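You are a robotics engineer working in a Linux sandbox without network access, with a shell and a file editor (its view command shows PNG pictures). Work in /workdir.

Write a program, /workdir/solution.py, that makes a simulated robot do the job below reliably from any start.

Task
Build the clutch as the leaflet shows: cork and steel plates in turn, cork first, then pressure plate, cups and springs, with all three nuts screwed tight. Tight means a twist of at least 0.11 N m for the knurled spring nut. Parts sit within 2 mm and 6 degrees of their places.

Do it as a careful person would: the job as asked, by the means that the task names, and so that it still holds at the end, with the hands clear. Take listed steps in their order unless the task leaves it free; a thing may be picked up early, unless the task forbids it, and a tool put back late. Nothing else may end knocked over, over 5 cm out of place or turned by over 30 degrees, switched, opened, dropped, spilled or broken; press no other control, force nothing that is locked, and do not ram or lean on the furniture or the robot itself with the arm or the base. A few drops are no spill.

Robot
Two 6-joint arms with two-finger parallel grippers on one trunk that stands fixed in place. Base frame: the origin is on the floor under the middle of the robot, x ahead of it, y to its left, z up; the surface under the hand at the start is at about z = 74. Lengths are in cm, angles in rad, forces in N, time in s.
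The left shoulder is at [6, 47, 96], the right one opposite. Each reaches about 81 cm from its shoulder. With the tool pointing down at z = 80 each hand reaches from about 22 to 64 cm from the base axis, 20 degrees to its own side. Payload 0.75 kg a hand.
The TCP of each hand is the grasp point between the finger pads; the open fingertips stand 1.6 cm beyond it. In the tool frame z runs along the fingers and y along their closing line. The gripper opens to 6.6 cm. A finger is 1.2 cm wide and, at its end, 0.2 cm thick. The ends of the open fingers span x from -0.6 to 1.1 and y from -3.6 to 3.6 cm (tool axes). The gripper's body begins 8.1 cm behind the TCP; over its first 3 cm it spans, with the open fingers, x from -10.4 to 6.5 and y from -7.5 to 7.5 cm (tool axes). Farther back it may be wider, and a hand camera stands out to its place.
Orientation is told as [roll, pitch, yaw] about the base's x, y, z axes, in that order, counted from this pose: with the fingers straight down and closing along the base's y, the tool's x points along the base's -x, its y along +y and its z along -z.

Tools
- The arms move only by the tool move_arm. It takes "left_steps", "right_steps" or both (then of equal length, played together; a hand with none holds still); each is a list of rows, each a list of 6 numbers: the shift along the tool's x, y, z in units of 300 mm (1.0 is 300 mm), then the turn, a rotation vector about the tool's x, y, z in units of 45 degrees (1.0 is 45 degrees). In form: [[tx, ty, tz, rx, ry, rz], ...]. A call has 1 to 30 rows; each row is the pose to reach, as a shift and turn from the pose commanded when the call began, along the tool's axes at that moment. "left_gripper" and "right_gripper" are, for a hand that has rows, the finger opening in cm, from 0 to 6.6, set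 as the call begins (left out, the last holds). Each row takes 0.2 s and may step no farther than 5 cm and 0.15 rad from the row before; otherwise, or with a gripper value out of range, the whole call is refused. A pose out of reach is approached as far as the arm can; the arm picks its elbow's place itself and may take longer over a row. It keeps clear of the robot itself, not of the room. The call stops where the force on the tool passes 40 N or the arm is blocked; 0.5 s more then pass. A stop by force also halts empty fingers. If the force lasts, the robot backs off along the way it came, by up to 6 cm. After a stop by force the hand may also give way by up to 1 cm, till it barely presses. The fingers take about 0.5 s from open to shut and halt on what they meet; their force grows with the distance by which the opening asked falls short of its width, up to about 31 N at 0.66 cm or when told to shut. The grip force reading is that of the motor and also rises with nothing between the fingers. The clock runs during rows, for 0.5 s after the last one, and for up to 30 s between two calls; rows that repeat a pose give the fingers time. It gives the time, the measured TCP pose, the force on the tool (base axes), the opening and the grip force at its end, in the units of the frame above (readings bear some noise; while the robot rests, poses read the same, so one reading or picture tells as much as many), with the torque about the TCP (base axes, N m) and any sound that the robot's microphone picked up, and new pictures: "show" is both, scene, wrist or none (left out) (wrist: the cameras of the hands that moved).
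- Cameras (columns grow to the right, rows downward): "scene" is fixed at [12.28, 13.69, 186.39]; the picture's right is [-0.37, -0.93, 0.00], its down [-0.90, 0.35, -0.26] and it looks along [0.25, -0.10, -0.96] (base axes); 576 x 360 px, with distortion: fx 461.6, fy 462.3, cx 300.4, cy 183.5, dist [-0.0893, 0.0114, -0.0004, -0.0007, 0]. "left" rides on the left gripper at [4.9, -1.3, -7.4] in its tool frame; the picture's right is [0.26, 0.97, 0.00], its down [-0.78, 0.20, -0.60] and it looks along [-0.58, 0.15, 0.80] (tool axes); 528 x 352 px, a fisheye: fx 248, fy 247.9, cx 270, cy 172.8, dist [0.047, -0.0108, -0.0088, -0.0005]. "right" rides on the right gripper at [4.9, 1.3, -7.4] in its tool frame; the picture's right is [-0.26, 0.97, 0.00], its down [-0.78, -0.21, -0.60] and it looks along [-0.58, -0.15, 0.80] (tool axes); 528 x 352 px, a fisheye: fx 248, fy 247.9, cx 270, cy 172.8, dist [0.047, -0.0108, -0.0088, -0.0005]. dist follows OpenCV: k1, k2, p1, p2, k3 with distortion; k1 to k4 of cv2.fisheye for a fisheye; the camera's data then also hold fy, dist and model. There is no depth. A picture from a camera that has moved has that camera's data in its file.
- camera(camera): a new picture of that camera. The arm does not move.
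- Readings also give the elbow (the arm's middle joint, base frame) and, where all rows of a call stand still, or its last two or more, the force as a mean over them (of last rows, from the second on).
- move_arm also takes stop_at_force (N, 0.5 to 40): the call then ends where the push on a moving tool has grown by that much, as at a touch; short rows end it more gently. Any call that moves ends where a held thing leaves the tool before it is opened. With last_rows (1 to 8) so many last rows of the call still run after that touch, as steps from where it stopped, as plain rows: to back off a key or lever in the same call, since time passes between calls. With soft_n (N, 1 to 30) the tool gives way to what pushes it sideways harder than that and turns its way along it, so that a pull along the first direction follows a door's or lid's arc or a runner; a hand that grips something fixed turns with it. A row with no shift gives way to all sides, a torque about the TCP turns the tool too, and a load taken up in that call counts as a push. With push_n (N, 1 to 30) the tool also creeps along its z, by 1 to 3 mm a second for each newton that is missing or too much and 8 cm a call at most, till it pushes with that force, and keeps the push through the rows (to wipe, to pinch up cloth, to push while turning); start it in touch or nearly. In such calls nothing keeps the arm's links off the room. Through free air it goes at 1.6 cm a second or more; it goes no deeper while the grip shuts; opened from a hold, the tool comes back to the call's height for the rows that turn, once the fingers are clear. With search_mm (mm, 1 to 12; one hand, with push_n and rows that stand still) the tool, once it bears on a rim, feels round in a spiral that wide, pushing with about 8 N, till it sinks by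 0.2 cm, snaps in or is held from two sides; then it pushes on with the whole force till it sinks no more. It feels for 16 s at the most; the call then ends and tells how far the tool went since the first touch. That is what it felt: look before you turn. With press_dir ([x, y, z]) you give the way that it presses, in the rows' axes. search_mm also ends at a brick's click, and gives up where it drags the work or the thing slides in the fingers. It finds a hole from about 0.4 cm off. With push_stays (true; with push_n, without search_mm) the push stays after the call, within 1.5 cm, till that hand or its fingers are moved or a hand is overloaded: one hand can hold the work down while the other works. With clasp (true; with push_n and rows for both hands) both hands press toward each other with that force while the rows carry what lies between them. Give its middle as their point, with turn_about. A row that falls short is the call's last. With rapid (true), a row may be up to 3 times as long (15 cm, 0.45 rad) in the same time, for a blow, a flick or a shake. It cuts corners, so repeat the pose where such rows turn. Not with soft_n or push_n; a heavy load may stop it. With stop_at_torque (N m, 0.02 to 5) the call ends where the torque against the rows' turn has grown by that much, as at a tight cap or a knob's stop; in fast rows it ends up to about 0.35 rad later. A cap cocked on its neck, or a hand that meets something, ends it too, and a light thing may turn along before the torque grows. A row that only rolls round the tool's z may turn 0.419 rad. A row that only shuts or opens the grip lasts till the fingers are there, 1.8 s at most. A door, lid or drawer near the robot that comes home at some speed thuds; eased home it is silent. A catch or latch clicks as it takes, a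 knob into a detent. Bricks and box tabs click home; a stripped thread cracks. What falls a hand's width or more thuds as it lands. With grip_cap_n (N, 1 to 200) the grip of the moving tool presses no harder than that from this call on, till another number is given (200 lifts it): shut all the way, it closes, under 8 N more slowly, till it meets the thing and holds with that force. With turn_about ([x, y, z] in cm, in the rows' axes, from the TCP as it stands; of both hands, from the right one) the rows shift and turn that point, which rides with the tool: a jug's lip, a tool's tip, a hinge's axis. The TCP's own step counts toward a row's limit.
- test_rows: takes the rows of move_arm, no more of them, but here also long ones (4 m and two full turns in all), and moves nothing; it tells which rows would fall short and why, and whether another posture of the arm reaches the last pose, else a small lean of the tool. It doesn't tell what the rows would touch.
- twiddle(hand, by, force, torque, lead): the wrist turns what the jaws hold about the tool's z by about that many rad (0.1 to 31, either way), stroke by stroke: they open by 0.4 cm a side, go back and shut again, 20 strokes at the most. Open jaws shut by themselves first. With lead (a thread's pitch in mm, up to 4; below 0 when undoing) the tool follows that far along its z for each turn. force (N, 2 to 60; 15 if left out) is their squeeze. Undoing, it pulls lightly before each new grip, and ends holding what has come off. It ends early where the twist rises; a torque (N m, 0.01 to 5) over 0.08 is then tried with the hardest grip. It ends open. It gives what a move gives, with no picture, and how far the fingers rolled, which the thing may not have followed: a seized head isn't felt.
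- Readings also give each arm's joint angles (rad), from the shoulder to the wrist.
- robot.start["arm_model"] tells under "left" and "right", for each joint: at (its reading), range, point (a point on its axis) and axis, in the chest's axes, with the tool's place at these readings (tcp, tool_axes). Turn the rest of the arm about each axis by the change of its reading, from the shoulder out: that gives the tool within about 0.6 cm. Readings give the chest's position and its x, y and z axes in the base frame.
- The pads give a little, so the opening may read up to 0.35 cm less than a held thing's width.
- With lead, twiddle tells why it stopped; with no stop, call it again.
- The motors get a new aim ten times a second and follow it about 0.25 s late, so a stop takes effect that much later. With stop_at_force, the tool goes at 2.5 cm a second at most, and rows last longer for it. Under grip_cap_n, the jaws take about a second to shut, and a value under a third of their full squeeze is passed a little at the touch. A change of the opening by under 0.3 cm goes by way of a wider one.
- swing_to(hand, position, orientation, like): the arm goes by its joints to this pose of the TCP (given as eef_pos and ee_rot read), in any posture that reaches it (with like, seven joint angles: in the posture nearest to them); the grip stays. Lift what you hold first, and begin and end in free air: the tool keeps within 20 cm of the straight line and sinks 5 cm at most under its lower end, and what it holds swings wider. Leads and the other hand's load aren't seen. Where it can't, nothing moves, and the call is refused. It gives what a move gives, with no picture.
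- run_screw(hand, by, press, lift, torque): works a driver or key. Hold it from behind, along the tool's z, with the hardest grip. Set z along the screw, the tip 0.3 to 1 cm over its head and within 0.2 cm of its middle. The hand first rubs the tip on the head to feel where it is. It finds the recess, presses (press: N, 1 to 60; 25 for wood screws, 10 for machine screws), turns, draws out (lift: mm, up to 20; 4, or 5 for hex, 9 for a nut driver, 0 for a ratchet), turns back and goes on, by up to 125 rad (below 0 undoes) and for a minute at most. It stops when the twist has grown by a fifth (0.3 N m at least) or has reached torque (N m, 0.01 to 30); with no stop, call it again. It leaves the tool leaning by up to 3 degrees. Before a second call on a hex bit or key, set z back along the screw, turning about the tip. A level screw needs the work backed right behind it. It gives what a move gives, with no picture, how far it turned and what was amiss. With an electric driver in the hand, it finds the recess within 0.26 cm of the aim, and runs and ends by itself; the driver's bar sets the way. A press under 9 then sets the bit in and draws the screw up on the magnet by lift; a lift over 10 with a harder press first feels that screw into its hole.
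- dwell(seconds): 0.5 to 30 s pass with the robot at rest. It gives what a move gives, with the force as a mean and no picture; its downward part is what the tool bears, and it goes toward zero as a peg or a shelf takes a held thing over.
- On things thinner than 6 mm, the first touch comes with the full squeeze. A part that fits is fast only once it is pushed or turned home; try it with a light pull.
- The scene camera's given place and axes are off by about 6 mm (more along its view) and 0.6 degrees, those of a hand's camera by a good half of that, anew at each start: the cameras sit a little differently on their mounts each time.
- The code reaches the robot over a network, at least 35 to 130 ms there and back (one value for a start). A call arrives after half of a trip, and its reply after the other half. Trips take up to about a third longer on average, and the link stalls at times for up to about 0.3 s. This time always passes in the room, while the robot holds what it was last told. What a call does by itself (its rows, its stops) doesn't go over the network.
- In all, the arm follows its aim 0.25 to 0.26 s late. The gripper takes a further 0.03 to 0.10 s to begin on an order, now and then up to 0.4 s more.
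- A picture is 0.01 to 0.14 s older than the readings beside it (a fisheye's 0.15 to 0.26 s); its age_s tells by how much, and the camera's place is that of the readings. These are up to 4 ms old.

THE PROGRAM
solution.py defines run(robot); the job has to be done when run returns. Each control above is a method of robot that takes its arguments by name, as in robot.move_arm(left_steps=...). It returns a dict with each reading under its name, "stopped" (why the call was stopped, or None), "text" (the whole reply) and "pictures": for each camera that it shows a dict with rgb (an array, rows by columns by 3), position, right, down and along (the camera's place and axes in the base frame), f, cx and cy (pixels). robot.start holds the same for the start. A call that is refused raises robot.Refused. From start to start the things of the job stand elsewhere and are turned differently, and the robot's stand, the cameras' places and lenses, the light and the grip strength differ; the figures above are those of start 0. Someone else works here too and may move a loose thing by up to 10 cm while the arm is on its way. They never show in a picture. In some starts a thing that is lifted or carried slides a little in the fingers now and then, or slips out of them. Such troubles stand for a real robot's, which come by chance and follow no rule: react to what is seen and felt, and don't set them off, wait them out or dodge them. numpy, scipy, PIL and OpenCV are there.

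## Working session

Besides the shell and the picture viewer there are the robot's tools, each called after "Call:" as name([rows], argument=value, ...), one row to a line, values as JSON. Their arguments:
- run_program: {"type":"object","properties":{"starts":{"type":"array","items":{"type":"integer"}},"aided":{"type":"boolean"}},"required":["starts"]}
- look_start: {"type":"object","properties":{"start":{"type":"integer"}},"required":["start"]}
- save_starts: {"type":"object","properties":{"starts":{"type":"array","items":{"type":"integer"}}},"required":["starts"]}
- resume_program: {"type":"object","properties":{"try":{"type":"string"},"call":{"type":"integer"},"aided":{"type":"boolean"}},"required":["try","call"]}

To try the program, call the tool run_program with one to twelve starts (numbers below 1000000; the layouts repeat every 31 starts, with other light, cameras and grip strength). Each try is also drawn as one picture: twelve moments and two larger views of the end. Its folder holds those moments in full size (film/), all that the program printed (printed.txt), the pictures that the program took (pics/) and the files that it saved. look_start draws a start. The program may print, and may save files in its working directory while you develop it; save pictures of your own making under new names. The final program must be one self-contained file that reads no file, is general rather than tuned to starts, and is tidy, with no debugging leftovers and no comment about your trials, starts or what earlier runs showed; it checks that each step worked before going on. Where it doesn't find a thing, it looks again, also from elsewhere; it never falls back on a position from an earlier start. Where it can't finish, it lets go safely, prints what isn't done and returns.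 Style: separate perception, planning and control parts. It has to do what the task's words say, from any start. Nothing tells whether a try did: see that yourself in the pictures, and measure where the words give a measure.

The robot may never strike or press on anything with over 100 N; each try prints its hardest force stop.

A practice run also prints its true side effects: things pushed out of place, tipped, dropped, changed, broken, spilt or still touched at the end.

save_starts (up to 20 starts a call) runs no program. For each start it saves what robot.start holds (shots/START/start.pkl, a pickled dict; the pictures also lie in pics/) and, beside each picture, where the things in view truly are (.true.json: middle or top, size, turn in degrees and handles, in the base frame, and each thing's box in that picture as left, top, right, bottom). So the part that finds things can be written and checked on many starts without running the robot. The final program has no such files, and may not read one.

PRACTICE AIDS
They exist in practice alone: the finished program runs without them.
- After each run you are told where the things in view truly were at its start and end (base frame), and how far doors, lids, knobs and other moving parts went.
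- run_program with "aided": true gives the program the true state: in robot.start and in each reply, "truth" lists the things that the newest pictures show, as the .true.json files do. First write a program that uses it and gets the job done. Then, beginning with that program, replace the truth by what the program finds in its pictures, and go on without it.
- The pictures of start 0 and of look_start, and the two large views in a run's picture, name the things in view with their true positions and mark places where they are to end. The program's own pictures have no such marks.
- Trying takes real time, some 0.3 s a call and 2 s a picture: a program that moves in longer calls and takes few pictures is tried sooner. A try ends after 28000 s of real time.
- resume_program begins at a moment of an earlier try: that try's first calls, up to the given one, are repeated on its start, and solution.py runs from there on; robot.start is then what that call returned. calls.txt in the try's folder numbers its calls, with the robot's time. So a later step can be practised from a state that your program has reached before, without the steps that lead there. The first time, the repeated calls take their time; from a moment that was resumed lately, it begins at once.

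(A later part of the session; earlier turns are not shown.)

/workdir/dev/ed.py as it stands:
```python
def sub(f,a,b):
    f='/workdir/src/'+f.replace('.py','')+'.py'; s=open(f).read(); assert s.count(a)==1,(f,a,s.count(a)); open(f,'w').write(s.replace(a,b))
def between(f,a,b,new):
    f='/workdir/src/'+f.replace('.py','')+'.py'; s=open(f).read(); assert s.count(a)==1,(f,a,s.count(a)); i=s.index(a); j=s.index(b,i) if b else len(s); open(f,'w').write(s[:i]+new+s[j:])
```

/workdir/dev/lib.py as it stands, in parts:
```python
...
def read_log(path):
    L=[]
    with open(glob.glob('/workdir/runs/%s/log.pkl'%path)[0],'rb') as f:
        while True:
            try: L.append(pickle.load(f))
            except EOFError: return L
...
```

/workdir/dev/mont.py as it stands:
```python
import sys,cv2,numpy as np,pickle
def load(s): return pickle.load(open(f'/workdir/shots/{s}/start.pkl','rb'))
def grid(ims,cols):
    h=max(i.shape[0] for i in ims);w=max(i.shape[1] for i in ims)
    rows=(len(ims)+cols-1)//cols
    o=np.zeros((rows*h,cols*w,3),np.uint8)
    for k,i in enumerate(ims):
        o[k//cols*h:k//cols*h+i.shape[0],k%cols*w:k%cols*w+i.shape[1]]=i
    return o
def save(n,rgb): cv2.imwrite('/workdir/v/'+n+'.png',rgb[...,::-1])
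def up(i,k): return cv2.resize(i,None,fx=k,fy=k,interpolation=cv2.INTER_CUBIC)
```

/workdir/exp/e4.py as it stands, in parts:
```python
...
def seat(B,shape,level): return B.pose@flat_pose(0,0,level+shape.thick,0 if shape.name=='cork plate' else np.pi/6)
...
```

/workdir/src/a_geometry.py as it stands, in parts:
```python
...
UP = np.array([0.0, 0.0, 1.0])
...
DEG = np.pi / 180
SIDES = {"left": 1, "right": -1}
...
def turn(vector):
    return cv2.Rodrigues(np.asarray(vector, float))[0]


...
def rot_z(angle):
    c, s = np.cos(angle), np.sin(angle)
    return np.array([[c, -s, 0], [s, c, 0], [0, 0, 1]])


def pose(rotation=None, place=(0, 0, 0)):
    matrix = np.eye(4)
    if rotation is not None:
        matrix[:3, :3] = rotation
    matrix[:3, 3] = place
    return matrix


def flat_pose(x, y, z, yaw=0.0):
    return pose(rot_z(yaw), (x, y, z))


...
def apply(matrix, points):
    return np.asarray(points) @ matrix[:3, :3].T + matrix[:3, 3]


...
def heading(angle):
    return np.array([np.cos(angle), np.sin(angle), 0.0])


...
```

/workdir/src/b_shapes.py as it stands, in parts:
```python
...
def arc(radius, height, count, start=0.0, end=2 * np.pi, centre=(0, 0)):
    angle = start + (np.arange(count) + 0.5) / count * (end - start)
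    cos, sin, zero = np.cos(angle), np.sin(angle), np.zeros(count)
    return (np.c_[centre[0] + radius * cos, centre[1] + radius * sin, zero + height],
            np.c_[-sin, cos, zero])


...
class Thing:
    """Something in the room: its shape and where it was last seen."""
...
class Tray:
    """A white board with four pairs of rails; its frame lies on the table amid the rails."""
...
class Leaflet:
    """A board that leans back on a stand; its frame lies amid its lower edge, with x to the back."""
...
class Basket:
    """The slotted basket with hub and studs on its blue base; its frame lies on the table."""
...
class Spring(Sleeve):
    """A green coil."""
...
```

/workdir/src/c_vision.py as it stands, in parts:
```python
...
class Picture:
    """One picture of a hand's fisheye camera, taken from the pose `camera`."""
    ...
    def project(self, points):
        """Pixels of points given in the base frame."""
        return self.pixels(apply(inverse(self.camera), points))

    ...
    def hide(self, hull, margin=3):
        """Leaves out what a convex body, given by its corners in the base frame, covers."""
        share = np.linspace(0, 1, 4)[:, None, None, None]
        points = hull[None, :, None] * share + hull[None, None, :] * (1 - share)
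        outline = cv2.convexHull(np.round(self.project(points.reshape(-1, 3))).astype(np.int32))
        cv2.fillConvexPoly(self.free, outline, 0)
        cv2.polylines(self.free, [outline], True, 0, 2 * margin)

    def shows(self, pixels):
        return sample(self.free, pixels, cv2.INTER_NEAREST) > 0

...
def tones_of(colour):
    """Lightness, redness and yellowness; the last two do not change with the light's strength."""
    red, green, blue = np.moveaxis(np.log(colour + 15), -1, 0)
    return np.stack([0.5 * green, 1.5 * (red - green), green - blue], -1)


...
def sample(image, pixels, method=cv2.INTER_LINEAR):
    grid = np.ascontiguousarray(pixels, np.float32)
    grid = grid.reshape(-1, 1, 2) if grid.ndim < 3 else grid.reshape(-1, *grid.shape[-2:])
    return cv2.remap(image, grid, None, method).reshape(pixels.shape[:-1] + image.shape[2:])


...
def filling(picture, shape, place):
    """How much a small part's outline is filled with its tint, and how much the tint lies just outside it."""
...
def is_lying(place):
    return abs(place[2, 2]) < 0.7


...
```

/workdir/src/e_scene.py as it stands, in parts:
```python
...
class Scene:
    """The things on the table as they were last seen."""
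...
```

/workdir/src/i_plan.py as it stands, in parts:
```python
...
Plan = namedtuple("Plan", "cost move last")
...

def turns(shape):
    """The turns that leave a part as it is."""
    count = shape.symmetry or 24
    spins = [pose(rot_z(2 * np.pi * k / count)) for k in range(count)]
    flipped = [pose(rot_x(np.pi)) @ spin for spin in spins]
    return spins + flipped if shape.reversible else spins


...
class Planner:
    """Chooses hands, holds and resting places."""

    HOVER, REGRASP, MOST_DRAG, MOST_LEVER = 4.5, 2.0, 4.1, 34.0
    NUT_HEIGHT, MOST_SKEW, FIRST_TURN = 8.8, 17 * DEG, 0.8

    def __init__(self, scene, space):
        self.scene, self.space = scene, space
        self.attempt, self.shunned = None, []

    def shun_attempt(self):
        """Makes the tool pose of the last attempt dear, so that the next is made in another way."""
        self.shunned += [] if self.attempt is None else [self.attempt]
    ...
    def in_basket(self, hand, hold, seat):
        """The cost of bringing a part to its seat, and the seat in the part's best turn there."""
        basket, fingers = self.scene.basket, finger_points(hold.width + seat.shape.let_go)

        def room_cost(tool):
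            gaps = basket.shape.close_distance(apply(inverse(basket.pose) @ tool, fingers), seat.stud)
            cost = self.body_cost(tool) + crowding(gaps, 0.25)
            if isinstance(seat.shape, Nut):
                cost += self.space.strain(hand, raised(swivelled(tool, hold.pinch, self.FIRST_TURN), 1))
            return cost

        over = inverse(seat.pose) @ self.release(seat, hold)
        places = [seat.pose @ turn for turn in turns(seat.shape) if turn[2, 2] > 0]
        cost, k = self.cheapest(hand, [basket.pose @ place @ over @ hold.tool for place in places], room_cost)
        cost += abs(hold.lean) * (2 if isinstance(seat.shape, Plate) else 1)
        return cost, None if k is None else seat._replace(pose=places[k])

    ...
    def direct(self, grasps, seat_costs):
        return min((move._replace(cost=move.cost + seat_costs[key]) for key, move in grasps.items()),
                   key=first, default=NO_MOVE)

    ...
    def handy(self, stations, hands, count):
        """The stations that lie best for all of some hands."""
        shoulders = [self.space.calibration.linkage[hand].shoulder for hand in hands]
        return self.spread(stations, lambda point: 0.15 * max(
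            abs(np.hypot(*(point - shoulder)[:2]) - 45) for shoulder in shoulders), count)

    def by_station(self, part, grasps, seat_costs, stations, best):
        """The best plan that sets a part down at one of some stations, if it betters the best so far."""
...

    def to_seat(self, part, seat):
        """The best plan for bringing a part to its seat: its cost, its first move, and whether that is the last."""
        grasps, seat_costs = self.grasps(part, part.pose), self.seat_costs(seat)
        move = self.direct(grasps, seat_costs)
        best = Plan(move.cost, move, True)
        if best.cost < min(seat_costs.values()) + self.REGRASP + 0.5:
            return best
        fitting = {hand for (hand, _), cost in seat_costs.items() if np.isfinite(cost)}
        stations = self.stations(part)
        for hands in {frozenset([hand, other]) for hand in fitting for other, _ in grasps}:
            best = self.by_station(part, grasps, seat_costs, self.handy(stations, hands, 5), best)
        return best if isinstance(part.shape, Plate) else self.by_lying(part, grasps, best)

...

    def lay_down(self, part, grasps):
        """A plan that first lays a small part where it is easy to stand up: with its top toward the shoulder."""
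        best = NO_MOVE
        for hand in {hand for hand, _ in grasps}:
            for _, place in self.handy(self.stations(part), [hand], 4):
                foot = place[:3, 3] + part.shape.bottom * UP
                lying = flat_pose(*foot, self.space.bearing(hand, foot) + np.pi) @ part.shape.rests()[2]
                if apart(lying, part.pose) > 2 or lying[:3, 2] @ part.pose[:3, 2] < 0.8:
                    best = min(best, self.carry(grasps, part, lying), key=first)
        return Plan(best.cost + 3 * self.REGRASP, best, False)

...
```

```bash
cd /workdir/dev; cat > e1.py <<'E'
from ed import *
between('i_plan.py','''    def to_seat(self, part, seat):''','''    def lay_down(self''','''    def by_stations(self, part, grasps, seat_costs, best):
        """The best plan that sets a part down where a hand can take it on to its seat, if it betters the best so far."""
        fitting = {hand for (hand, _), cost in seat_costs.items() if np.isfinite(cost)}
        stations = self.stations(part) if grasps else []
        for hands in {frozenset([hand, other]) for hand in fitting for other, _ in grasps}:
            best = self.by_station(part, grasps, seat_costs, self.handy(stations, hands, 5), best)
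        return best

    def to_seat(self, part, seat):
        """The best plan for bringing a part to its seat: its cost, its first move, and whether that is the last."""
        grasps, seat_costs = self.grasps(part, part.pose), self.seat_costs(seat)
        move = self.direct(grasps, seat_costs)
        best = Plan(move.cost, move, True)
        if best.cost > min(seat_costs.values()) + self.REGRASP + 0.5:
            best = self.by_stations(part, grasps, seat_costs, best)
        if isinstance(part.shape, Plate):
            return best
        if best.cost > 9:
            best = min(best, self.lay_down(part, grasps), key=first)
        if best.cost > 12 and is_lying(part.pose):
            best = min(best, self.lay_down(part, self.grasps(part, part.pose, odd_holds)), key=first)
        for place in askew(part) if best.cost > 30 else []:
            best = (min(best, self.lay_down(part, self.grasps(part, place, all_holds)), key=first) if is_lying(place)
                    else self.by_stations(part, self.grasps(part, place), seat_costs, best))
        return best

''')
sub('i_plan.py','''def turns(shape):''','''def askew(part):
    """Poses into which the closing fingers can swing a small part that is hard to get at."""
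    if is_lying(part.pose):
        return [pose(rot_z(skew * DEG) @ part.pose[:3, :3], part.pose[:3, 3]) for skew in (-20, 20)]
    pinch = (part.shape.top - part.shape.grip) * UP
    return [part.pose @ pose(tilt, pinch - tilt @ pinch) for tilt in (turn(18 * DEG * heading(k * np.pi / 3)) for k in range(6))]


def turns(shape):''')
sub('i_plan.py','''        cost += abs(hold.lean) * (2 if isinstance(seat.shape, Plate) else 1)
''','''        cost += abs(hold.lean) * (2 if isinstance(seat.shape, Plate) else 1) + self.SIDELONG * (abs(hold.lean) > 50 * DEG)
''')
sub('i_plan.py','''    HOVER, REGRASP, MOST_DRAG, MOST_LEVER = 4.5, 2.0, 4.1, 34.0
''','''    HOVER, MOST_DRAG, MOST_LEVER = 4.5, 4.1, 34.0
    REGRASP, SIDELONG = 2.0, 8.0
''')
E
python3 e1.py; sleep 420; cat /tmp/rp2.txt | grep -v "^Setback\|^The\|^Not\|^Cannot"
```

```text
031_start311 77
031_start312 82
031_start314 74
031_start315 73
```

```bash
cd /workdir/dev; cat > w1.py <<'E'
from lib import *
SH={c.name:c for c in(CorkPlate,SteelPlate,PressurePlate,Cup,Spring,Nut)}
def records(pat,kinds=None,names=None):
    for p in sorted(glob.glob('/tmp/rp/%s/calls.pkl'%pat)):
        run=p.split('/')[-2];L=read_log(run)
        for r in pickle.load(open(p,'rb')):
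            if kinds and r['kind'] not in kinds or names and r['name'] not in names: continue
            n,h=r['key'];d=L[n][2]['pictures'][h];pic=Picture(d,r['camera']);pic.free=np.unpackbits(r['free']).reshape(pic.free.shape)
            sc=Scene.__new__(Scene);b,m,t,parts,leaf=r['scene'];sc.basket=Thing(Basket(),b);sc.basket.shape.mounted=[Thing(SH[a](),P) for a,P in m]
            sc.trays={k:Thing(Tray(SIDES[k]),P) for k,P in t.items()};sc.parts=[Thing(SH[a](),P) for a,P in parts];sc.leaflet=Thing(Leaflet(),leaf)
            r.update(run=run,n=n,pic=pic,sc=sc,shape=SH[r['name']](),truth=L[n][2].get('truth',[]));yield r
E
sleep 560; cat /tmp/rp2.txt | grep -v "^Setback\|^The\|^Not\|^Cannot"
```

```text
031_start311 77
031_start312 82
031_start314 74
031_start315 73
031_start318 67
031_start316 85
031_start319 86
031_start320 78
031_start323 69
031_start322 81
```

```bash
cd /workdir/dev; cat > w2.py <<'E'
from w1 import *
def green(pic,px): return tones_of(sample(pic.colour,px))[...,1]
ims=[]
for r in records('031_*',['seat_fit'],['spring','spring cup']):
    pic,sc=r['pic'],r['sc'];B=sc.basket.pose
    seat=flat_pose(*r['guess'][:2,3],6.15)
    # visible part: ring between the flange and the top
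    pts=np.concatenate([arc(.55,h,24)[0] for h in np.arange(.5,1.5,.15)]);P=apply(B@seat,pts);px=pic.project(P);ok=pic.shows(px)
    red=green(pic,px[ok]) if ok.sum() else np.zeros(1)
    g=np.mean(red<-.2)
    # stray
    st=np.arange(-5,5.01,.15);G=np.array([(x,y,7.0) for x in st for y in st if np.hypot(x,y)<5]);px=pic.project(apply(B,G))
    p2=Picture.__new__(Picture);p2.__dict__.update(pic.__dict__);p2.free=pic.free.copy()
    for T in [m.pose for m in sc.basket.shape.mounted if m.shape.name=='spring']+[seat]:
        p2.hide(apply(B@T,np.concatenate([arc(.95,h,12)[0] for h in(0,1.7)])),1)
    ok=p2.shows(px);stray=np.sum(green(pic,px[ok])<-.2)*.15**2
    print(r['run'][-3:],r['n'],r['name'][-6:],'res',None if r['result'] is None else r['result'][2,3].round(2),'green %.2f stray %.2f fill %.2f'%(g,stray,filling(pic,Spring(),B@seat)[0]))
E
python3 w2.py
```

```text
311 275 ng cup res 5.65 green 0.00 stray 0.00 fill 0.19
311 296 ng cup res 5.79 green 0.00 stray 0.00 fill 0.19
311 313 ng cup res 5.69 green 0.00 stray 0.00 fill 0.19
311 330 spring res 6.49 green 0.71 stray 0.00 fill 0.64
311 347 spring res 6.67 green 0.73 stray 0.00 fill 0.67
311 366 spring res 6.23 green 0.65 stray 0.00 fill 0.59
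312 275 ng cup res 5.74 green 0.00 stray 0.00 fill 0.34
312 294 ng cup res 5.74 green 0.00 stray 0.00 fill 0.37
312 314 ng cup res 5.68 green 0.00 stray 0.00 fill 0.28
312 332 spring res 6.58 green 0.75 stray 0.00 fill 0.75
312 354 spring res 6.6 green 0.74 stray 0.00 fill 0.72
312 375 spring res 6.05 green 0.70 stray 0.00 fill 0.63
314 253 ng cup res 5.7 green 0.00 stray 0.00 fill 0.24
314 273 ng cup res 5.62 green 0.00 stray 0.00 fill 0.22
314 290 ng cup res 5.62 green 0.00 stray 0.00 fill 0.17
314 308 spring res 6.41 green 0.74 stray 0.00 fill 0.68
314 327 spring res 6.59 green 0.72 stray 0.00 fill 0.65
314 346 spring res 6.16 green 0.71 stray 0.00 fill 0.63
315 264 ng cup res 5.76 green 0.00 stray 0.02 fill 0.21
315 286 ng cup res 5.63 green 0.00 stray 0.00 fill 0.26
315 321 ng cup res 5.76 green 0.00 stray 0.00 fill 0.24
315 339 spring res 6.35 green 0.74 stray 0.00 fill 0.65
315 358 spring res 6.62 green 0.76 stray 0.00 fill 0.68
315 379 spring res 6.2 green 0.69 stray 0.00 fill 0.56
316 276 ng cup res 5.68 green 0.00 stray 0.00 fill 0.19
316 293 ng cup res 5.61 green 0.00 stray 0.00 fill 0.19
316 318 ng cup res 5.76 green 0.00 stray 0.00 fill 0.17
316 335 spring res 6.5 green 0.75 stray 0.00 fill 0.67
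316 358 spring res 6.58 green 0.76 stray 0.00 fill 0.63
316 395 spring res None green 0.00 stray 0.77 fill 0.09
316 396 spring res None green 0.05 stray 1.28 fill 0.21
316 397 spring res 8.7 green 0.00 stray 2.05 fill 0.16
316 404 spring res 6.3 green 0.45 stray 0.36 fill 0.55
318 234 ng cup res 5.59 green 0.00 stray 0.00 fill 0.05
318 253 ng cup res 5.66 green 0.00 stray 0.00 fill 0.06
318 273 ng cup res 5.64 green 0.00 stray 0.00 fill 0.11
318 301 spring res None green 0.60 stray 0.00 fill 0.51
318 302 spring res 6.59 green 0.74 stray 0.00 fill 0.60
318 320 spring res 6.13 green 0.62 stray 0.00 fill 0.52
318 339 spring res 6.2 green 0.67 stray 0.00 fill 0.49
319 256 ng cup res 5.66 green 0.00 stray 0.00 fill 0.13
319 274 ng cup res 5.77 green 0.00 stray 0.00 fill 0.12
319 293 ng cup res 5.68 green 0.00 stray 0.00 fill 0.10
319 311 spring res 6.82 green 0.73 stray 0.00 fill 0.63
319 331 spring res 6.2 green 0.67 stray 0.00 fill 0.54
319 373 spring res 6.81 green 0.74 stray 0.00 fill 0.65
319 374 spring res 6.69 green 0.73 stray 0.00 fill 0.63
320 265 ng cup res 5.76 green 0.00 stray 0.00 fill 0.35
320 285 ng cup res None green 0.00 stray 0.00 fill 0.37
320 287 ng cup res 5.47 green 0.00 stray 0.00 fill 0.16
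320 305 ng cup res 5.82 green 0.00 stray 0.00 fill 0.34
320 325 spring res 6.43 green 0.76 stray 0.00 fill 0.72
320 343 spring res 6.53 green 0.82 stray 0.00 fill 0.74
320 363 spring res 6.14 green 0.69 stray 0.00 fill 0.53
322 278 ng cup res 5.76 green 0.00 stray 0.00 fill 0.28
322 296 ng cup res 5.84 green 0.00 stray 0.00 fill 0.31
323 245 ng cup res 5.76 green 0.00 stray 0.00 fill 0.09
323 266 ng cup res 5.78 green 0.00 stray 0.00 fill 0.09
323 285 ng cup res 5.72 green 0.00 stray 0.00 fill 0.07
323 306 spring res 6.32 green 0.70 stray 0.00 fill 0.60
323 329 spring res 7.68 green 0.67 stray 0.00 fill 0.54
323 330 spring res 6.07 green 0.51 stray 0.00 fill 0.45
323 349 spring res 6.06 green 0.70 stray 0.00 fill 0.57
```

```bash
cd /workdir; ls; wc -l src/*.py; cat build.sh; ls /tmp/rp | head -50; ps aux | grep python | head
```

```text
__pycache__
build.sh
dev
exp
pics
runs
shots
solution.py
src
start0
v
   207 src/a_geometry.py
   497 src/b_shapes.py
   487 src/c_vision.py
   146 src/d_calibration.py
   253 src/e_scene.py
   117 src/h_space.py
   415 src/i_plan.py
   228 src/k_arm.py
   201 src/l_work.py
   166 src/m_survey.py
   167 src/n_fit.py
   129 src/o_nut.py
   157 src/p_job.py
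  3170 total
#!/bin/bash
# build.sh -> final solution.py (notes stripped);  build.sh exp.py -> solution.py with harness + experiment
cd /workdir
if [ -z "$1" ]; then cat src/*.py | grep -v '^\s*note(' > solution.py
else (echo "import os;os.environ['OPENBLAS_NUM_THREADS']='1'"; cat src/*.py dev/harness.py "$@") > solution.py; fi
python3 -m py_compile solution.py && wc -l solution.py
023_start7
024_start62
024_start65
024_start66
024_start69
024_start79
024_start83
024_start86
024_start92
029_start110
029_start111
029_start215
031_start311
031_start312
031_start314
031_start315
031_start316
031_start318
031_start319
031_start320
031_start322
031_start323
031_start326
031_start327
agent    12887  0.0  0.0   4320  2656 ?        S    08:35   0:00 grep python
```

```bash
cd /workdir; cat src/i_plan.py
```

```text
# --------------------------------------------------------------------------
# Planning: which hand takes a part, how, and where to
# --------------------------------------------------------------------------

Hold = namedtuple("Hold", "tool pinch width lean")
Seat = namedtuple("Seat", "shape pose stud")
Move = namedtuple("Move", "cost hand hold grasp place")
Plan = namedtuple("Plan", "cost move last")
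Drag = namedtuple("Drag", "hand tool shift")
NO_MOVE = Move(np.inf, None, None, None, None)
ROOM = 0.7
TIP = np.array([0.3, 0, Fingertips.end])
NUT_PINCH = np.array([0.24, 0, Fingertips.end - 0.45])


def hold_at(point, yaw, lean, depth, width, across=0.3):
    """A hold with a point of the part between the pads, so deep in from the fingertips."""
    rotation, pinch = pointing(yaw, lean, yaw), np.array([across, 0, Fingertips.end - depth])
    return Hold(pose(rotation, point - rotation @ pinch), pinch, width, lean)


def holds(shape):
    """The ways to hold a part, apart from those that its symmetry adds."""
    if isinstance(shape, PressurePlate):
        return [hold_at(0.95 * UP, yaw, lean, 0.45, 2 * shape.knob)
                for yaw in np.arange(0, 120, 15) * DEG for lean in np.array([0, 15, 30, 42]) * DEG]
    if isinstance(shape, Plate):
        angle, outer = (0, shape.tab_end) if isinstance(shape, CorkPlate) else (np.pi / 6, shape.outer)
        point = (outer + shape.inner) / 2 * heading(angle) - shape.thick / 2 * UP
        return [hold_at(point, angle + side * np.pi / 2, lean, shape.thick / 2 + 0.2, outer - shape.inner)
                for side in (-1, 1) for lean in np.array([0, 8, 15, 22, 30, -15]) * DEG]
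    return [hold_at((shape.top - shape.grip) * UP, 0, lean, 0.3 + 0.1 * (lean == 0), 2 * shape.rim,
                    0.24 if isinstance(shape, Nut) and not lean else 0.3)
            for lean in np.unique(np.outer((-1, 1), (0, 12, 22, 30, 36, 42, 48, 54, 58, 62, 66, 75, 90))) * DEG]


def odd_holds(shape):
    """The ways to hold a lying part only for laying it anew: by its ends, or from beyond its bottom."""
    hold = hold_at(np.zeros(3), 0, 0.0, 0.2, shape.length)
    by_ends = [hold._replace(tool=pose(rot_z(spin * DEG) @ rot_x(side * np.pi / 2)) @ hold.tool)
               for side in (-1, 1) for spin in (0, 4, 8, 12)]
    return by_ends + [hold_at((shape.top - shape.grip) * UP, 0, side * lean * DEG, 0.3, 2 * shape.rim)._replace(lean=np.pi / 2)
                      for side in (-1, 1) for lean in range(105, 151, 9)]


def all_holds(shape):
    return holds(shape) + odd_holds(shape)


def askew(part):
    """Poses into which the closing fingers can swing a small part that is hard to get at."""
    if is_lying(part.pose):
        return [pose(rot_z(skew * DEG) @ part.pose[:3, :3], part.pose[:3, 3]) for skew in (-20, 20)]
    pinch = (part.shape.top - part.shape.grip) * UP
    return [part.pose @ pose(tilt, pinch - tilt @ pinch) for tilt in (turn(18 * DEG * heading(k * np.pi / 3)) for k in range(6))]


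def turns(shape):
    """The turns that leave a part as it is."""
    count = shape.symmetry or 24
    spins = [pose(rot_z(2 * np.pi * k / count)) for k in range(count)]
    flipped = [pose(rot_x(np.pi)) @ spin for spin in spins]
    return spins + flipped if shape.reversible else spins


def seats(basket):
    """Where the parts belong in the basket's frame, in the order of the leaflet."""
    places, level = [], basket.floor
    for shape in [CorkPlate(), SteelPlate()] * 3 + [CorkPlate(), PressurePlate()]:
        level += shape.thick
        yaw = {CorkPlate: 0, SteelPlate: np.pi / 6, PressurePlate: basket.first_stud}[type(shape)]
        places.append(Seat(shape, flat_pose(0, 0, level, yaw), None))
    cup_bottom = level + Cup.flange - Cup.length
    for shape, bottom in ((Cup(), cup_bottom), (Spring(), cup_bottom + Cup.floor), (Nut(), basket.stud_top)):
        places += [Seat(shape, flat_pose(*stud, bottom - shape.bottom), k) for k, stud in enumerate(basket.studs())]
    return places


def crowding(gaps, wanted):
    """The cost of fingers that come nearer to things than wanted."""
    if gaps.min() < -0.35:
        return np.inf
    return 3 * max(wanted - gaps.min(), 0) + 6 * max(-gaps.min(), 0) + np.maximum(wanted - gaps, 0).sum() / 10


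class Planner:
    """Chooses hands, holds and resting places."""

    HOVER, MOST_DRAG, MOST_LEVER = 4.5, 4.1, 34.0
    REGRASP, SIDELONG = 2.0, 8.0
    NUT_HEIGHT, MOST_SKEW, FIRST_TURN = 8.8, 17 * DEG, 0.8

    def __init__(self, scene, space):
        self.scene, self.space = scene, space
        self.attempt, self.shunned = None, []

    def shun_attempt(self):
        """Makes the tool pose of the last attempt dear, so that the next is made in another way."""
        self.shunned += [] if self.attempt is None else [self.attempt]
        self.attempt = None

    def reach_cost(self, hand, tool):
        if tool[2, 2] > -0.38:
            return np.inf
        failures = sum(apart(tool, other) < 1.5 and np.trace(tool[:3, :3].T @ other[:3, :3]) > 2.75
                       for other in self.shunned)
        return failures + max(self.space.strain(hand, tool), self.space.strain(hand, raised(tool, self.HOVER)))

    def body_cost(self, tool, ignore=()):
        """The cost of a gripper's body that comes near things."""
        gap = self.space.clearance(apply(tool, HAND_BODY), ignore)
        return 5 * max(0.7 - gap, 0) if gap > 0.15 else np.inf

    def cheapest(self, hand, tools, room_cost):
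        """The best of some tool poses: first by reach, then by the room for the hand."""
        best = (np.inf, None)
        for cost, k in sorted((self.reach_cost(hand, tool), k) for k, tool in enumerate(tools)):
            if cost >= best[0]:
                break
            best = min(best, (cost + room_cost(tools[k]), k), key=first)
        return best

    def on_table(self, hand, hold, part, place):
        """The cost of holding a part at a place on the table, and the part's best turn there."""
        fingers, give = finger_points(hold.width + ROOM), 0.2 * isinstance(part.shape, Plate)

        def room_cost(tool):
            cost = self.body_cost(tool, [part]) + 8 * tool[2, 1] ** 2
            if np.isfinite(cost):
                cost += crowding(self.space.finger_gaps(apply(raised(tool, give), fingers), part), 0.4)
            return cost

        places = [place @ turn for turn in turns(part.shape)]
        cost, k = self.cheapest(hand, [turned @ hold.tool for turned in places], room_cost)
        return cost, None if k is None else places[k]

    def release(self, seat, hold):
        """The pose in the basket in which a part is let go: as low as the opened fingertips stay clear.

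        A steel plate dips on its far side, which so goes round the hub before the fingers open.
        """
        basket, shape = self.scene.basket.shape, seat.shape
        tips = apply(hold.tool, Fingertips(hold.width + shape.let_go).ends())

        def lifted(place):
            return raised(place, max(max(basket.hub_top, basket.level) + 0.15 - apply(place, tips)[:, 2].min(), shape.drop))

        place = lifted(seat.pose)
        if isinstance(shape, SteelPlate):
            outward = unit(tips.mean(axis=0) * (1, 1, 0))
            dip = place[2, 3] + shape.bottom - max(basket.hub_top - 0.48, basket.level)
            place = lifted(seat.pose @ pose(turn(dip / (2 * shape.inner) * np.cross(outward, UP)), -0.08 * outward))
        return place

    def in_basket(self, hand, hold, seat):
        """The cost of bringing a part to its seat, and the seat in the part's best turn there."""
        basket, fingers = self.scene.basket, finger_points(hold.width + seat.shape.let_go)

        def room_cost(tool):
            gaps = basket.shape.close_distance(apply(inverse(basket.pose) @ tool, fingers), seat.stud)
            cost = self.body_cost(tool) + crowding(gaps, 0.25)
            if isinstance(seat.shape, Nut):
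                cost += self.space.strain(hand, raised(swivelled(tool, hold.pinch, self.FIRST_TURN), 1))
            return cost

        over = inverse(seat.pose) @ self.release(seat, hold)
        places = [seat.pose @ turn for turn in turns(seat.shape) if turn[2, 2] > 0]
        cost, k = self.cheapest(hand, [basket.pose @ place @ over @ hold.tool for place in places], room_cost)
        cost += abs(hold.lean) * (2 if isinstance(seat.shape, Plate) else 1) + self.SIDELONG * (abs(hold.lean) > 50 * DEG)
        return cost, None if k is None else seat._replace(pose=places[k])

    def hold_cost(self, hand, hold):
        """Rings are best seen on the side away from the camera; a level hand is the most exact."""
        return 0.3 * (inverse(hold.tool)[1, 3] * SIDES[hand] < -1) + 0.3 * abs(hold.lean)

    def grasps(self, part, place, ways=holds):
        """For each hand and hold, the cheapest way to hold a part that lies at a place."""
        options = {}
        for hand, (k, hold) in itertools.product(SIDES, enumerate(ways(part.shape))):
            cost, turned = self.on_table(hand, hold, part, place)
            if np.isfinite(cost):
                options[hand, k] = Move(cost + self.hold_cost(hand, hold), hand, hold, turned, None)
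        return options

    def direct(self, grasps, seat_costs):
        return min((move._replace(cost=move.cost + seat_costs[key]) for key, move in grasps.items()),
                   key=first, default=NO_MOVE)

    def seat_costs(self, seat):
        return {(hand, k): self.in_basket(hand, hold, seat)[0]
                for hand in SIDES for k, hold in enumerate(holds(seat.shape))}

    def carry(self, grasps, part, place):
        """The cheapest way to set a part down at a place."""
        best = NO_MOVE
        for move in sorted(grasps.values(), key=first):
            if move.cost < best.cost:
                cost, turned = self.on_table(move.hand, move.hold, part, place)
                best = min(best, move._replace(cost=move.cost + cost, place=turned), key=first)
        return best

    def is_free(self, part, place, footprint):
        return self.space.clearance(apply(place, footprint), [part]) > 0.25

    def level_feet(self, spacing, footing, overhang=0):
        """Points on the table and the trays round which a circle lies level, but for some twelfths of it in a row."""
        spots = itertools.product(np.arange(Scene.WORKPLACE[0][0] + 4.5, 13, spacing), np.arange(-42, 43, spacing), [0])
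        points = apply(self.scene.middle(), list(spots))
        levels = self.scene.support(points[:, None] + arc(footing, 0, 12)[0])
        points[:, 2] = levels.max(axis=1)
        low = levels < points[:, 2:]
        return points[~np.all([np.roll(low, k, axis=1) for k in range(overhang + 1)], axis=0).any(axis=1)]

    def stations(self, part):
        """Free places at which a part can rest upright, each with a cost; a plate is best raised off its ground."""
        shape = part.shape
        if isinstance(shape, Sleeve):
            places = [(0, flat_pose(*foot - shape.bottom * UP)) for foot in self.level_feet(3, 1.5)]
            radii = (0.1, 0.8, 1.6, 2.4)
        else:
            places = [(0, tray.pose @ flat_pose(*spot, Tray.rail_top + shape.thick))
                      for tray in self.scene.trays.values() for spot in tray.shape.rests()]
            places += [(1, tray.pose @ flat_pose(*spot, shape.thick))
                       for tray in self.scene.trays.values() for spot in tray.shape.sidings()]
            places += [(1, flat_pose(*foot + shape.thick * UP)) for foot in self.level_feet(1.5, 4.3, 4)]
            radii = np.arange(shape.size, shape.inner - 1, -0.5)
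        footprint = np.concatenate([arc(radius, shape.bottom + 0.3, 6 + int(14 * radius))[0] for radius in radii])
        taken = [other.pose for other in self.scene.parts if other is not part and isinstance(other.shape, Plate)]
        if self.scene.missing(SteelPlate) > 1 and isinstance(shape, PressurePlate):
            taken += self.scene.bare_slots(SteelPlate())
        return [(cost, place) for cost, place in places if self.is_free(part, place, footprint)
                and all(apart(place, other) > Plate.size + shape.size for other in taken)]

    def spread(self, stations, rank, count):
        """The best ranked stations that lie some way from each other."""
        chosen = []
        for cost, place in sorted(stations, key=lambda station: station[0] + rank(station[1][:3, 3])):
            if len(chosen) < count and all(apart(place, other) > 4 or abs(place[2, 3] - other[2, 3]) > 0.5 for _, other in chosen):
                chosen.append((cost, place))
        return chosen

    def handy(self, stations, hands, count):
        """The stations that lie best for all of some hands."""
        shoulders = [self.space.calibration.linkage[hand].shoulder for hand in hands]
        return self.spread(stations, lambda point: 0.15 * max(
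            abs(np.hypot(*(point - shoulder)[:2]) - 45) for shoulder in shoulders), count)

    def by_station(self, part, grasps, seat_costs, stations, best):
        """The best plan that sets a part down at one of some stations, if it betters the best so far."""
        yaws = np.arange(0, 1, 0.25) * 2 * np.pi / part.shape.symmetry if part.shape.symmetry else [0]
        for (extra, station), yaw in itertools.product(stations, yaws):
            place = station @ pose(rot_z(yaw))
            move = self.carry(grasps, part, place)
            if move.cost + extra + self.REGRASP < best.cost:
                cost = move.cost + extra + self.REGRASP + self.direct(self.grasps(part, place), seat_costs).cost
                best = min(best, Plan(cost, move, False), key=first)
        return best

    def by_stations(self, part, grasps, seat_costs, best):
        """The best plan that sets a part down where a hand can take it on to its seat, if it betters the best so far."""
        fitting = {hand for (hand, _), cost in seat_costs.items() if np.isfinite(cost)}
        stations = self.stations(part) if grasps else []
        for hands in {frozenset([hand, other]) for hand in fitting for other, _ in grasps}:
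            best = self.by_station(part, grasps, seat_costs, self.handy(stations, hands, 5), best)
        return best

    def to_seat(self, part, seat):
        """The best plan for bringing a part to its seat: its cost, its first move, and whether that is the last."""
        grasps, seat_costs = self.grasps(part, part.pose), self.seat_costs(seat)
        move = self.direct(grasps, seat_costs)
        best = Plan(move.cost, move, True)
        if best.cost > min(seat_costs.values()) + self.REGRASP + 0.5:
            best = self.by_stations(part, grasps, seat_costs, best)
        if isinstance(part.shape, Plate):
            return best
        if best.cost > 9:
            best = min(best, self.lay_down(part, grasps), key=first)
        if best.cost > 12 and is_lying(part.pose):
            best = min(best, self.lay_down(part, self.grasps(part, part.pose, odd_holds)), key=first)
        for place in askew(part) if best.cost > 30 else []:
            best = (min(best, self.lay_down(part, self.grasps(part, place, all_holds)), key=first) if is_lying(place)
                    else self.by_stations(part, self.grasps(part, place), seat_costs, best))
        return best

    def lay_down(self, part, grasps):
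        """A plan that first lays a small part where it is easy to stand up: with its top toward the shoulder."""
        best = NO_MOVE
        for hand in {hand for hand, _ in grasps}:
            for _, place in self.handy(self.stations(part), [hand], 4):
                foot = place[:3, 3] + part.shape.bottom * UP
                lying = flat_pose(*foot, self.space.bearing(hand, foot) + np.pi) @ part.shape.rests()[2]
                if apart(lying, part.pose) > 2 or lying[:3, 2] @ part.pose[:3, 2] < 0.8:
                    best = min(best, self.carry(grasps, part, lying), key=first)
        return Plan(best.cost + 3 * self.REGRASP, best, False)

    def aside(self, part):
        """The cheapest move of a part to a free place, away from where one hand leaves things for the other."""
        grasps, shoulders = self.grasps(part, part.pose), [pose(None, arm.shoulder) for arm in self.space.calibration.linkage.values()]
        stations = [(0.3 * max(86 - max(apart(place, shoulder) for shoulder in shoulders), 0), place)
                    for _, place in self.stations(part) if apart(place, part.pose) > part.shape.size + 4.8]
        moves = [(extra, self.carry(grasps, part, place)) for hand in {hand for hand, _ in grasps}
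                 for extra, place in self.handy(stations, [hand], 5)]
        return min((move._replace(cost=move.cost + extra) for extra, move in moves), key=first, default=NO_MOVE)

    def in_the_way(self, part, seat):
        """Another part that can be moved aside, and without which a part gets to its seat; None if there is none."""
        parts, middle = self.scene.parts, self.scene.middle() @ flat_pose(-8, -12, 0)
        others = [other for other in parts if other is not part and not self.scene.lying_on(other)]
        for other in sorted(others, key=lambda other: min(apart(other.pose, part.pose), apart(other.pose, middle)))[:4]:
            parts.remove(other)
            cost = self.to_seat(part, seat).cost
            parts.append(other)
            if np.isfinite(cost) and np.isfinite(self.aside(other).cost):
                return other
        return None

    def making_room(self, part):
        """The short drag of the basket after which a part is easiest to take, or None if none helps."""
        basket, options = self.scene.basket, []
        place, home = basket.pose, shifted(basket.pose, -self.scene.basket_dragged)
        rim = rectangle((-Basket.base_x, -Basket.base_y), (Basket.base_x, Basket.base_y), 1.0, 20)[0]
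        needed = min(0.5, self.space.clearance(apply(place, rim), [basket]) - 0.1)
        for distance, k in itertools.product((0.65 * self.MOST_DRAG, self.MOST_DRAG), range(24)):
            goal = shifted(home, distance * heading(k * np.pi / 12))
            shift = goal[:3, 3] - place[:3, 3]
            levers = {hand: abs(np.cross(place[:3, 3] - arm.shoulder, unit(shift))[2])
                      for hand, arm in self.space.calibration.linkage.items()}
            if apart(goal, place) > 1 and min(levers.values()) < self.MOST_LEVER and all(
                    self.space.clearance(apply(blend(place, goal, share), rim), [basket]) > needed for share in (0.5, 1)):
                basket.pose = blend(place, goal, 0.9)
                costs = [move.cost for move in self.grasps(part, part.pose).values()]
                basket.pose = place
                options += [(min(costs) - 0.05 * len(costs) + 0.02 * lever, hand, shift)
                            for hand, lever in levers.items() if costs and lever < self.MOST_LEVER]
        for _, hand, shift in sorted(options, key=first):
            tool = self.stud_grip(hand, shift)
            if tool is not None:
                return Drag(hand, tool, shift)
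        return None

    def stud_grip(self, hand, shift):
        """The pose in which to drag the basket by the free stud that lies best in line with a shift."""
        basket, fingers, best = self.scene.basket, finger_points(1.6), (np.inf, None)
        turned = [pointing(yaw, lean, yaw) for yaw in np.arange(0, 360, 15) * DEG
                  for lean in np.array([0, 12, 24, 36, -12, -24, -36]) * DEG]
        for stud, centre in enumerate(basket.shape.studs()):
            top = max([6.4] + [part.pose[2, 3] + part.shape.top for part in basket.shape.mounted
                               if np.hypot(*(part.pose[:2, 3] - centre)) < 1])
            point = apply(basket.pose, (*centre, top + 0.3))

            def room_cost(tool):
                gaps = basket.shape.close_distance(apply(inverse(basket.pose) @ tool, fingers), stud)
                return crowding(gaps, 0.3) + 2 * (1 + tool[2, 2]) + self.reach_cost(hand, shifted(tool, shift))

            tools = [pose(rotation, point - rotation @ TIP) for rotation in turned]
            cost, k = self.cheapest(hand, tools, room_cost)
            if k is not None and top < Basket.stud_top:
                offside = abs(np.cross(point - basket.pose[:3, 3], unit(shift))[2])
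                best = min(best, (cost + offside + point[2], tools[k]), key=first)
        return best[1]

    def resting_place(self, hand, hold, part):
        """The pose in which to set down a part that a hand holds, or None if there is no place."""
        best = (np.inf, None)
        for extra, place in self.handy(self.stations(part), [hand], 8):
            cost, turned = self.on_table(hand, hold, part, place)
            best = min(best, (cost + extra, turned), key=first)
        return best[1]

    def touch(self, point):
        """The hand and the pose with which to set shut fingertips on a point in the basket's frame."""
        basket, fingers, options = self.scene.basket, finger_points(0), []

        def room_cost(tool):
            return (crowding(basket.shape.close_distance(apply(inverse(basket.pose) @ tool, fingers)), 0.2)
                    + 2 * (1 + tool[2, 2]))

        for hand in SIDES:
            tip = apply(basket.pose, point)
            turned = [pointing(yaw, lean, self.space.bearing(hand, tip))
                      for yaw in np.arange(0, 360, 15) * DEG for lean in np.array([0, 12, 24, 36]) * DEG]
            tools = [pose(rotation, tip - rotation @ TIP) for rotation in turned]
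            cost, k = self.cheapest(hand, tools, room_cost)
            options += [] if k is None else [(cost, hand, tools[k])]
        if not options:
            raise Impasse("a part that hangs in the basket is out of reach")
        return min(options, key=first)[1:]

    def nut_grip(self, hand, seat, sweep=0.0):
        """The most upright pose round a nut on its stud that can swivel by `sweep` either way; it is so swivelled."""
        point = apply(self.scene.basket.pose, (*seat.pose[:2, 3], self.NUT_HEIGHT))
        bearing = self.space.bearing(hand, point)
        for lean in np.arange(0, 46, 1.5) * DEG:
            rotation = pointing(bearing, lean, bearing)
            tool = pose(rotation, point - rotation @ NUT_PINCH)
            if all(self.space.calibration.joints(hand, raised(swivelled(tool, NUT_PINCH, angle), rise))[2] > 0.36
                   for angle in (-sweep, sweep) for rise in (0, 1)):
                break
        return swivelled(tool, NUT_PINCH, sweep)

    def nut_hand(self, seat):
        return min(SIDES, key=lambda hand: self.nut_grip(hand, seat)[2, 2]
                   + 1e-4 * np.linalg.norm(self.scene.basket.pose[:3, 3] - self.space.calibration.linkage[hand].shoulder))

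    def nut_stroke(self, hand, seat):
        """How far the wrist can roll either way with a nut: the pads must stay about upright, and the hand clear."""
        middle = self.nut_grip(hand, seat)
        for angle in np.arange(0.5, 2.61, 0.1):
            tools = [rolled(middle, NUT_PINCH, side * (angle + 0.1)) for side in (-1, 1)]
            if any(abs(tool[2, 1]) > np.sin(self.MOST_SKEW) or self.space.clearance(apply(tool, HAND_BODY)) < 0.7
                   for tool in tools):
                break
        return angle
```

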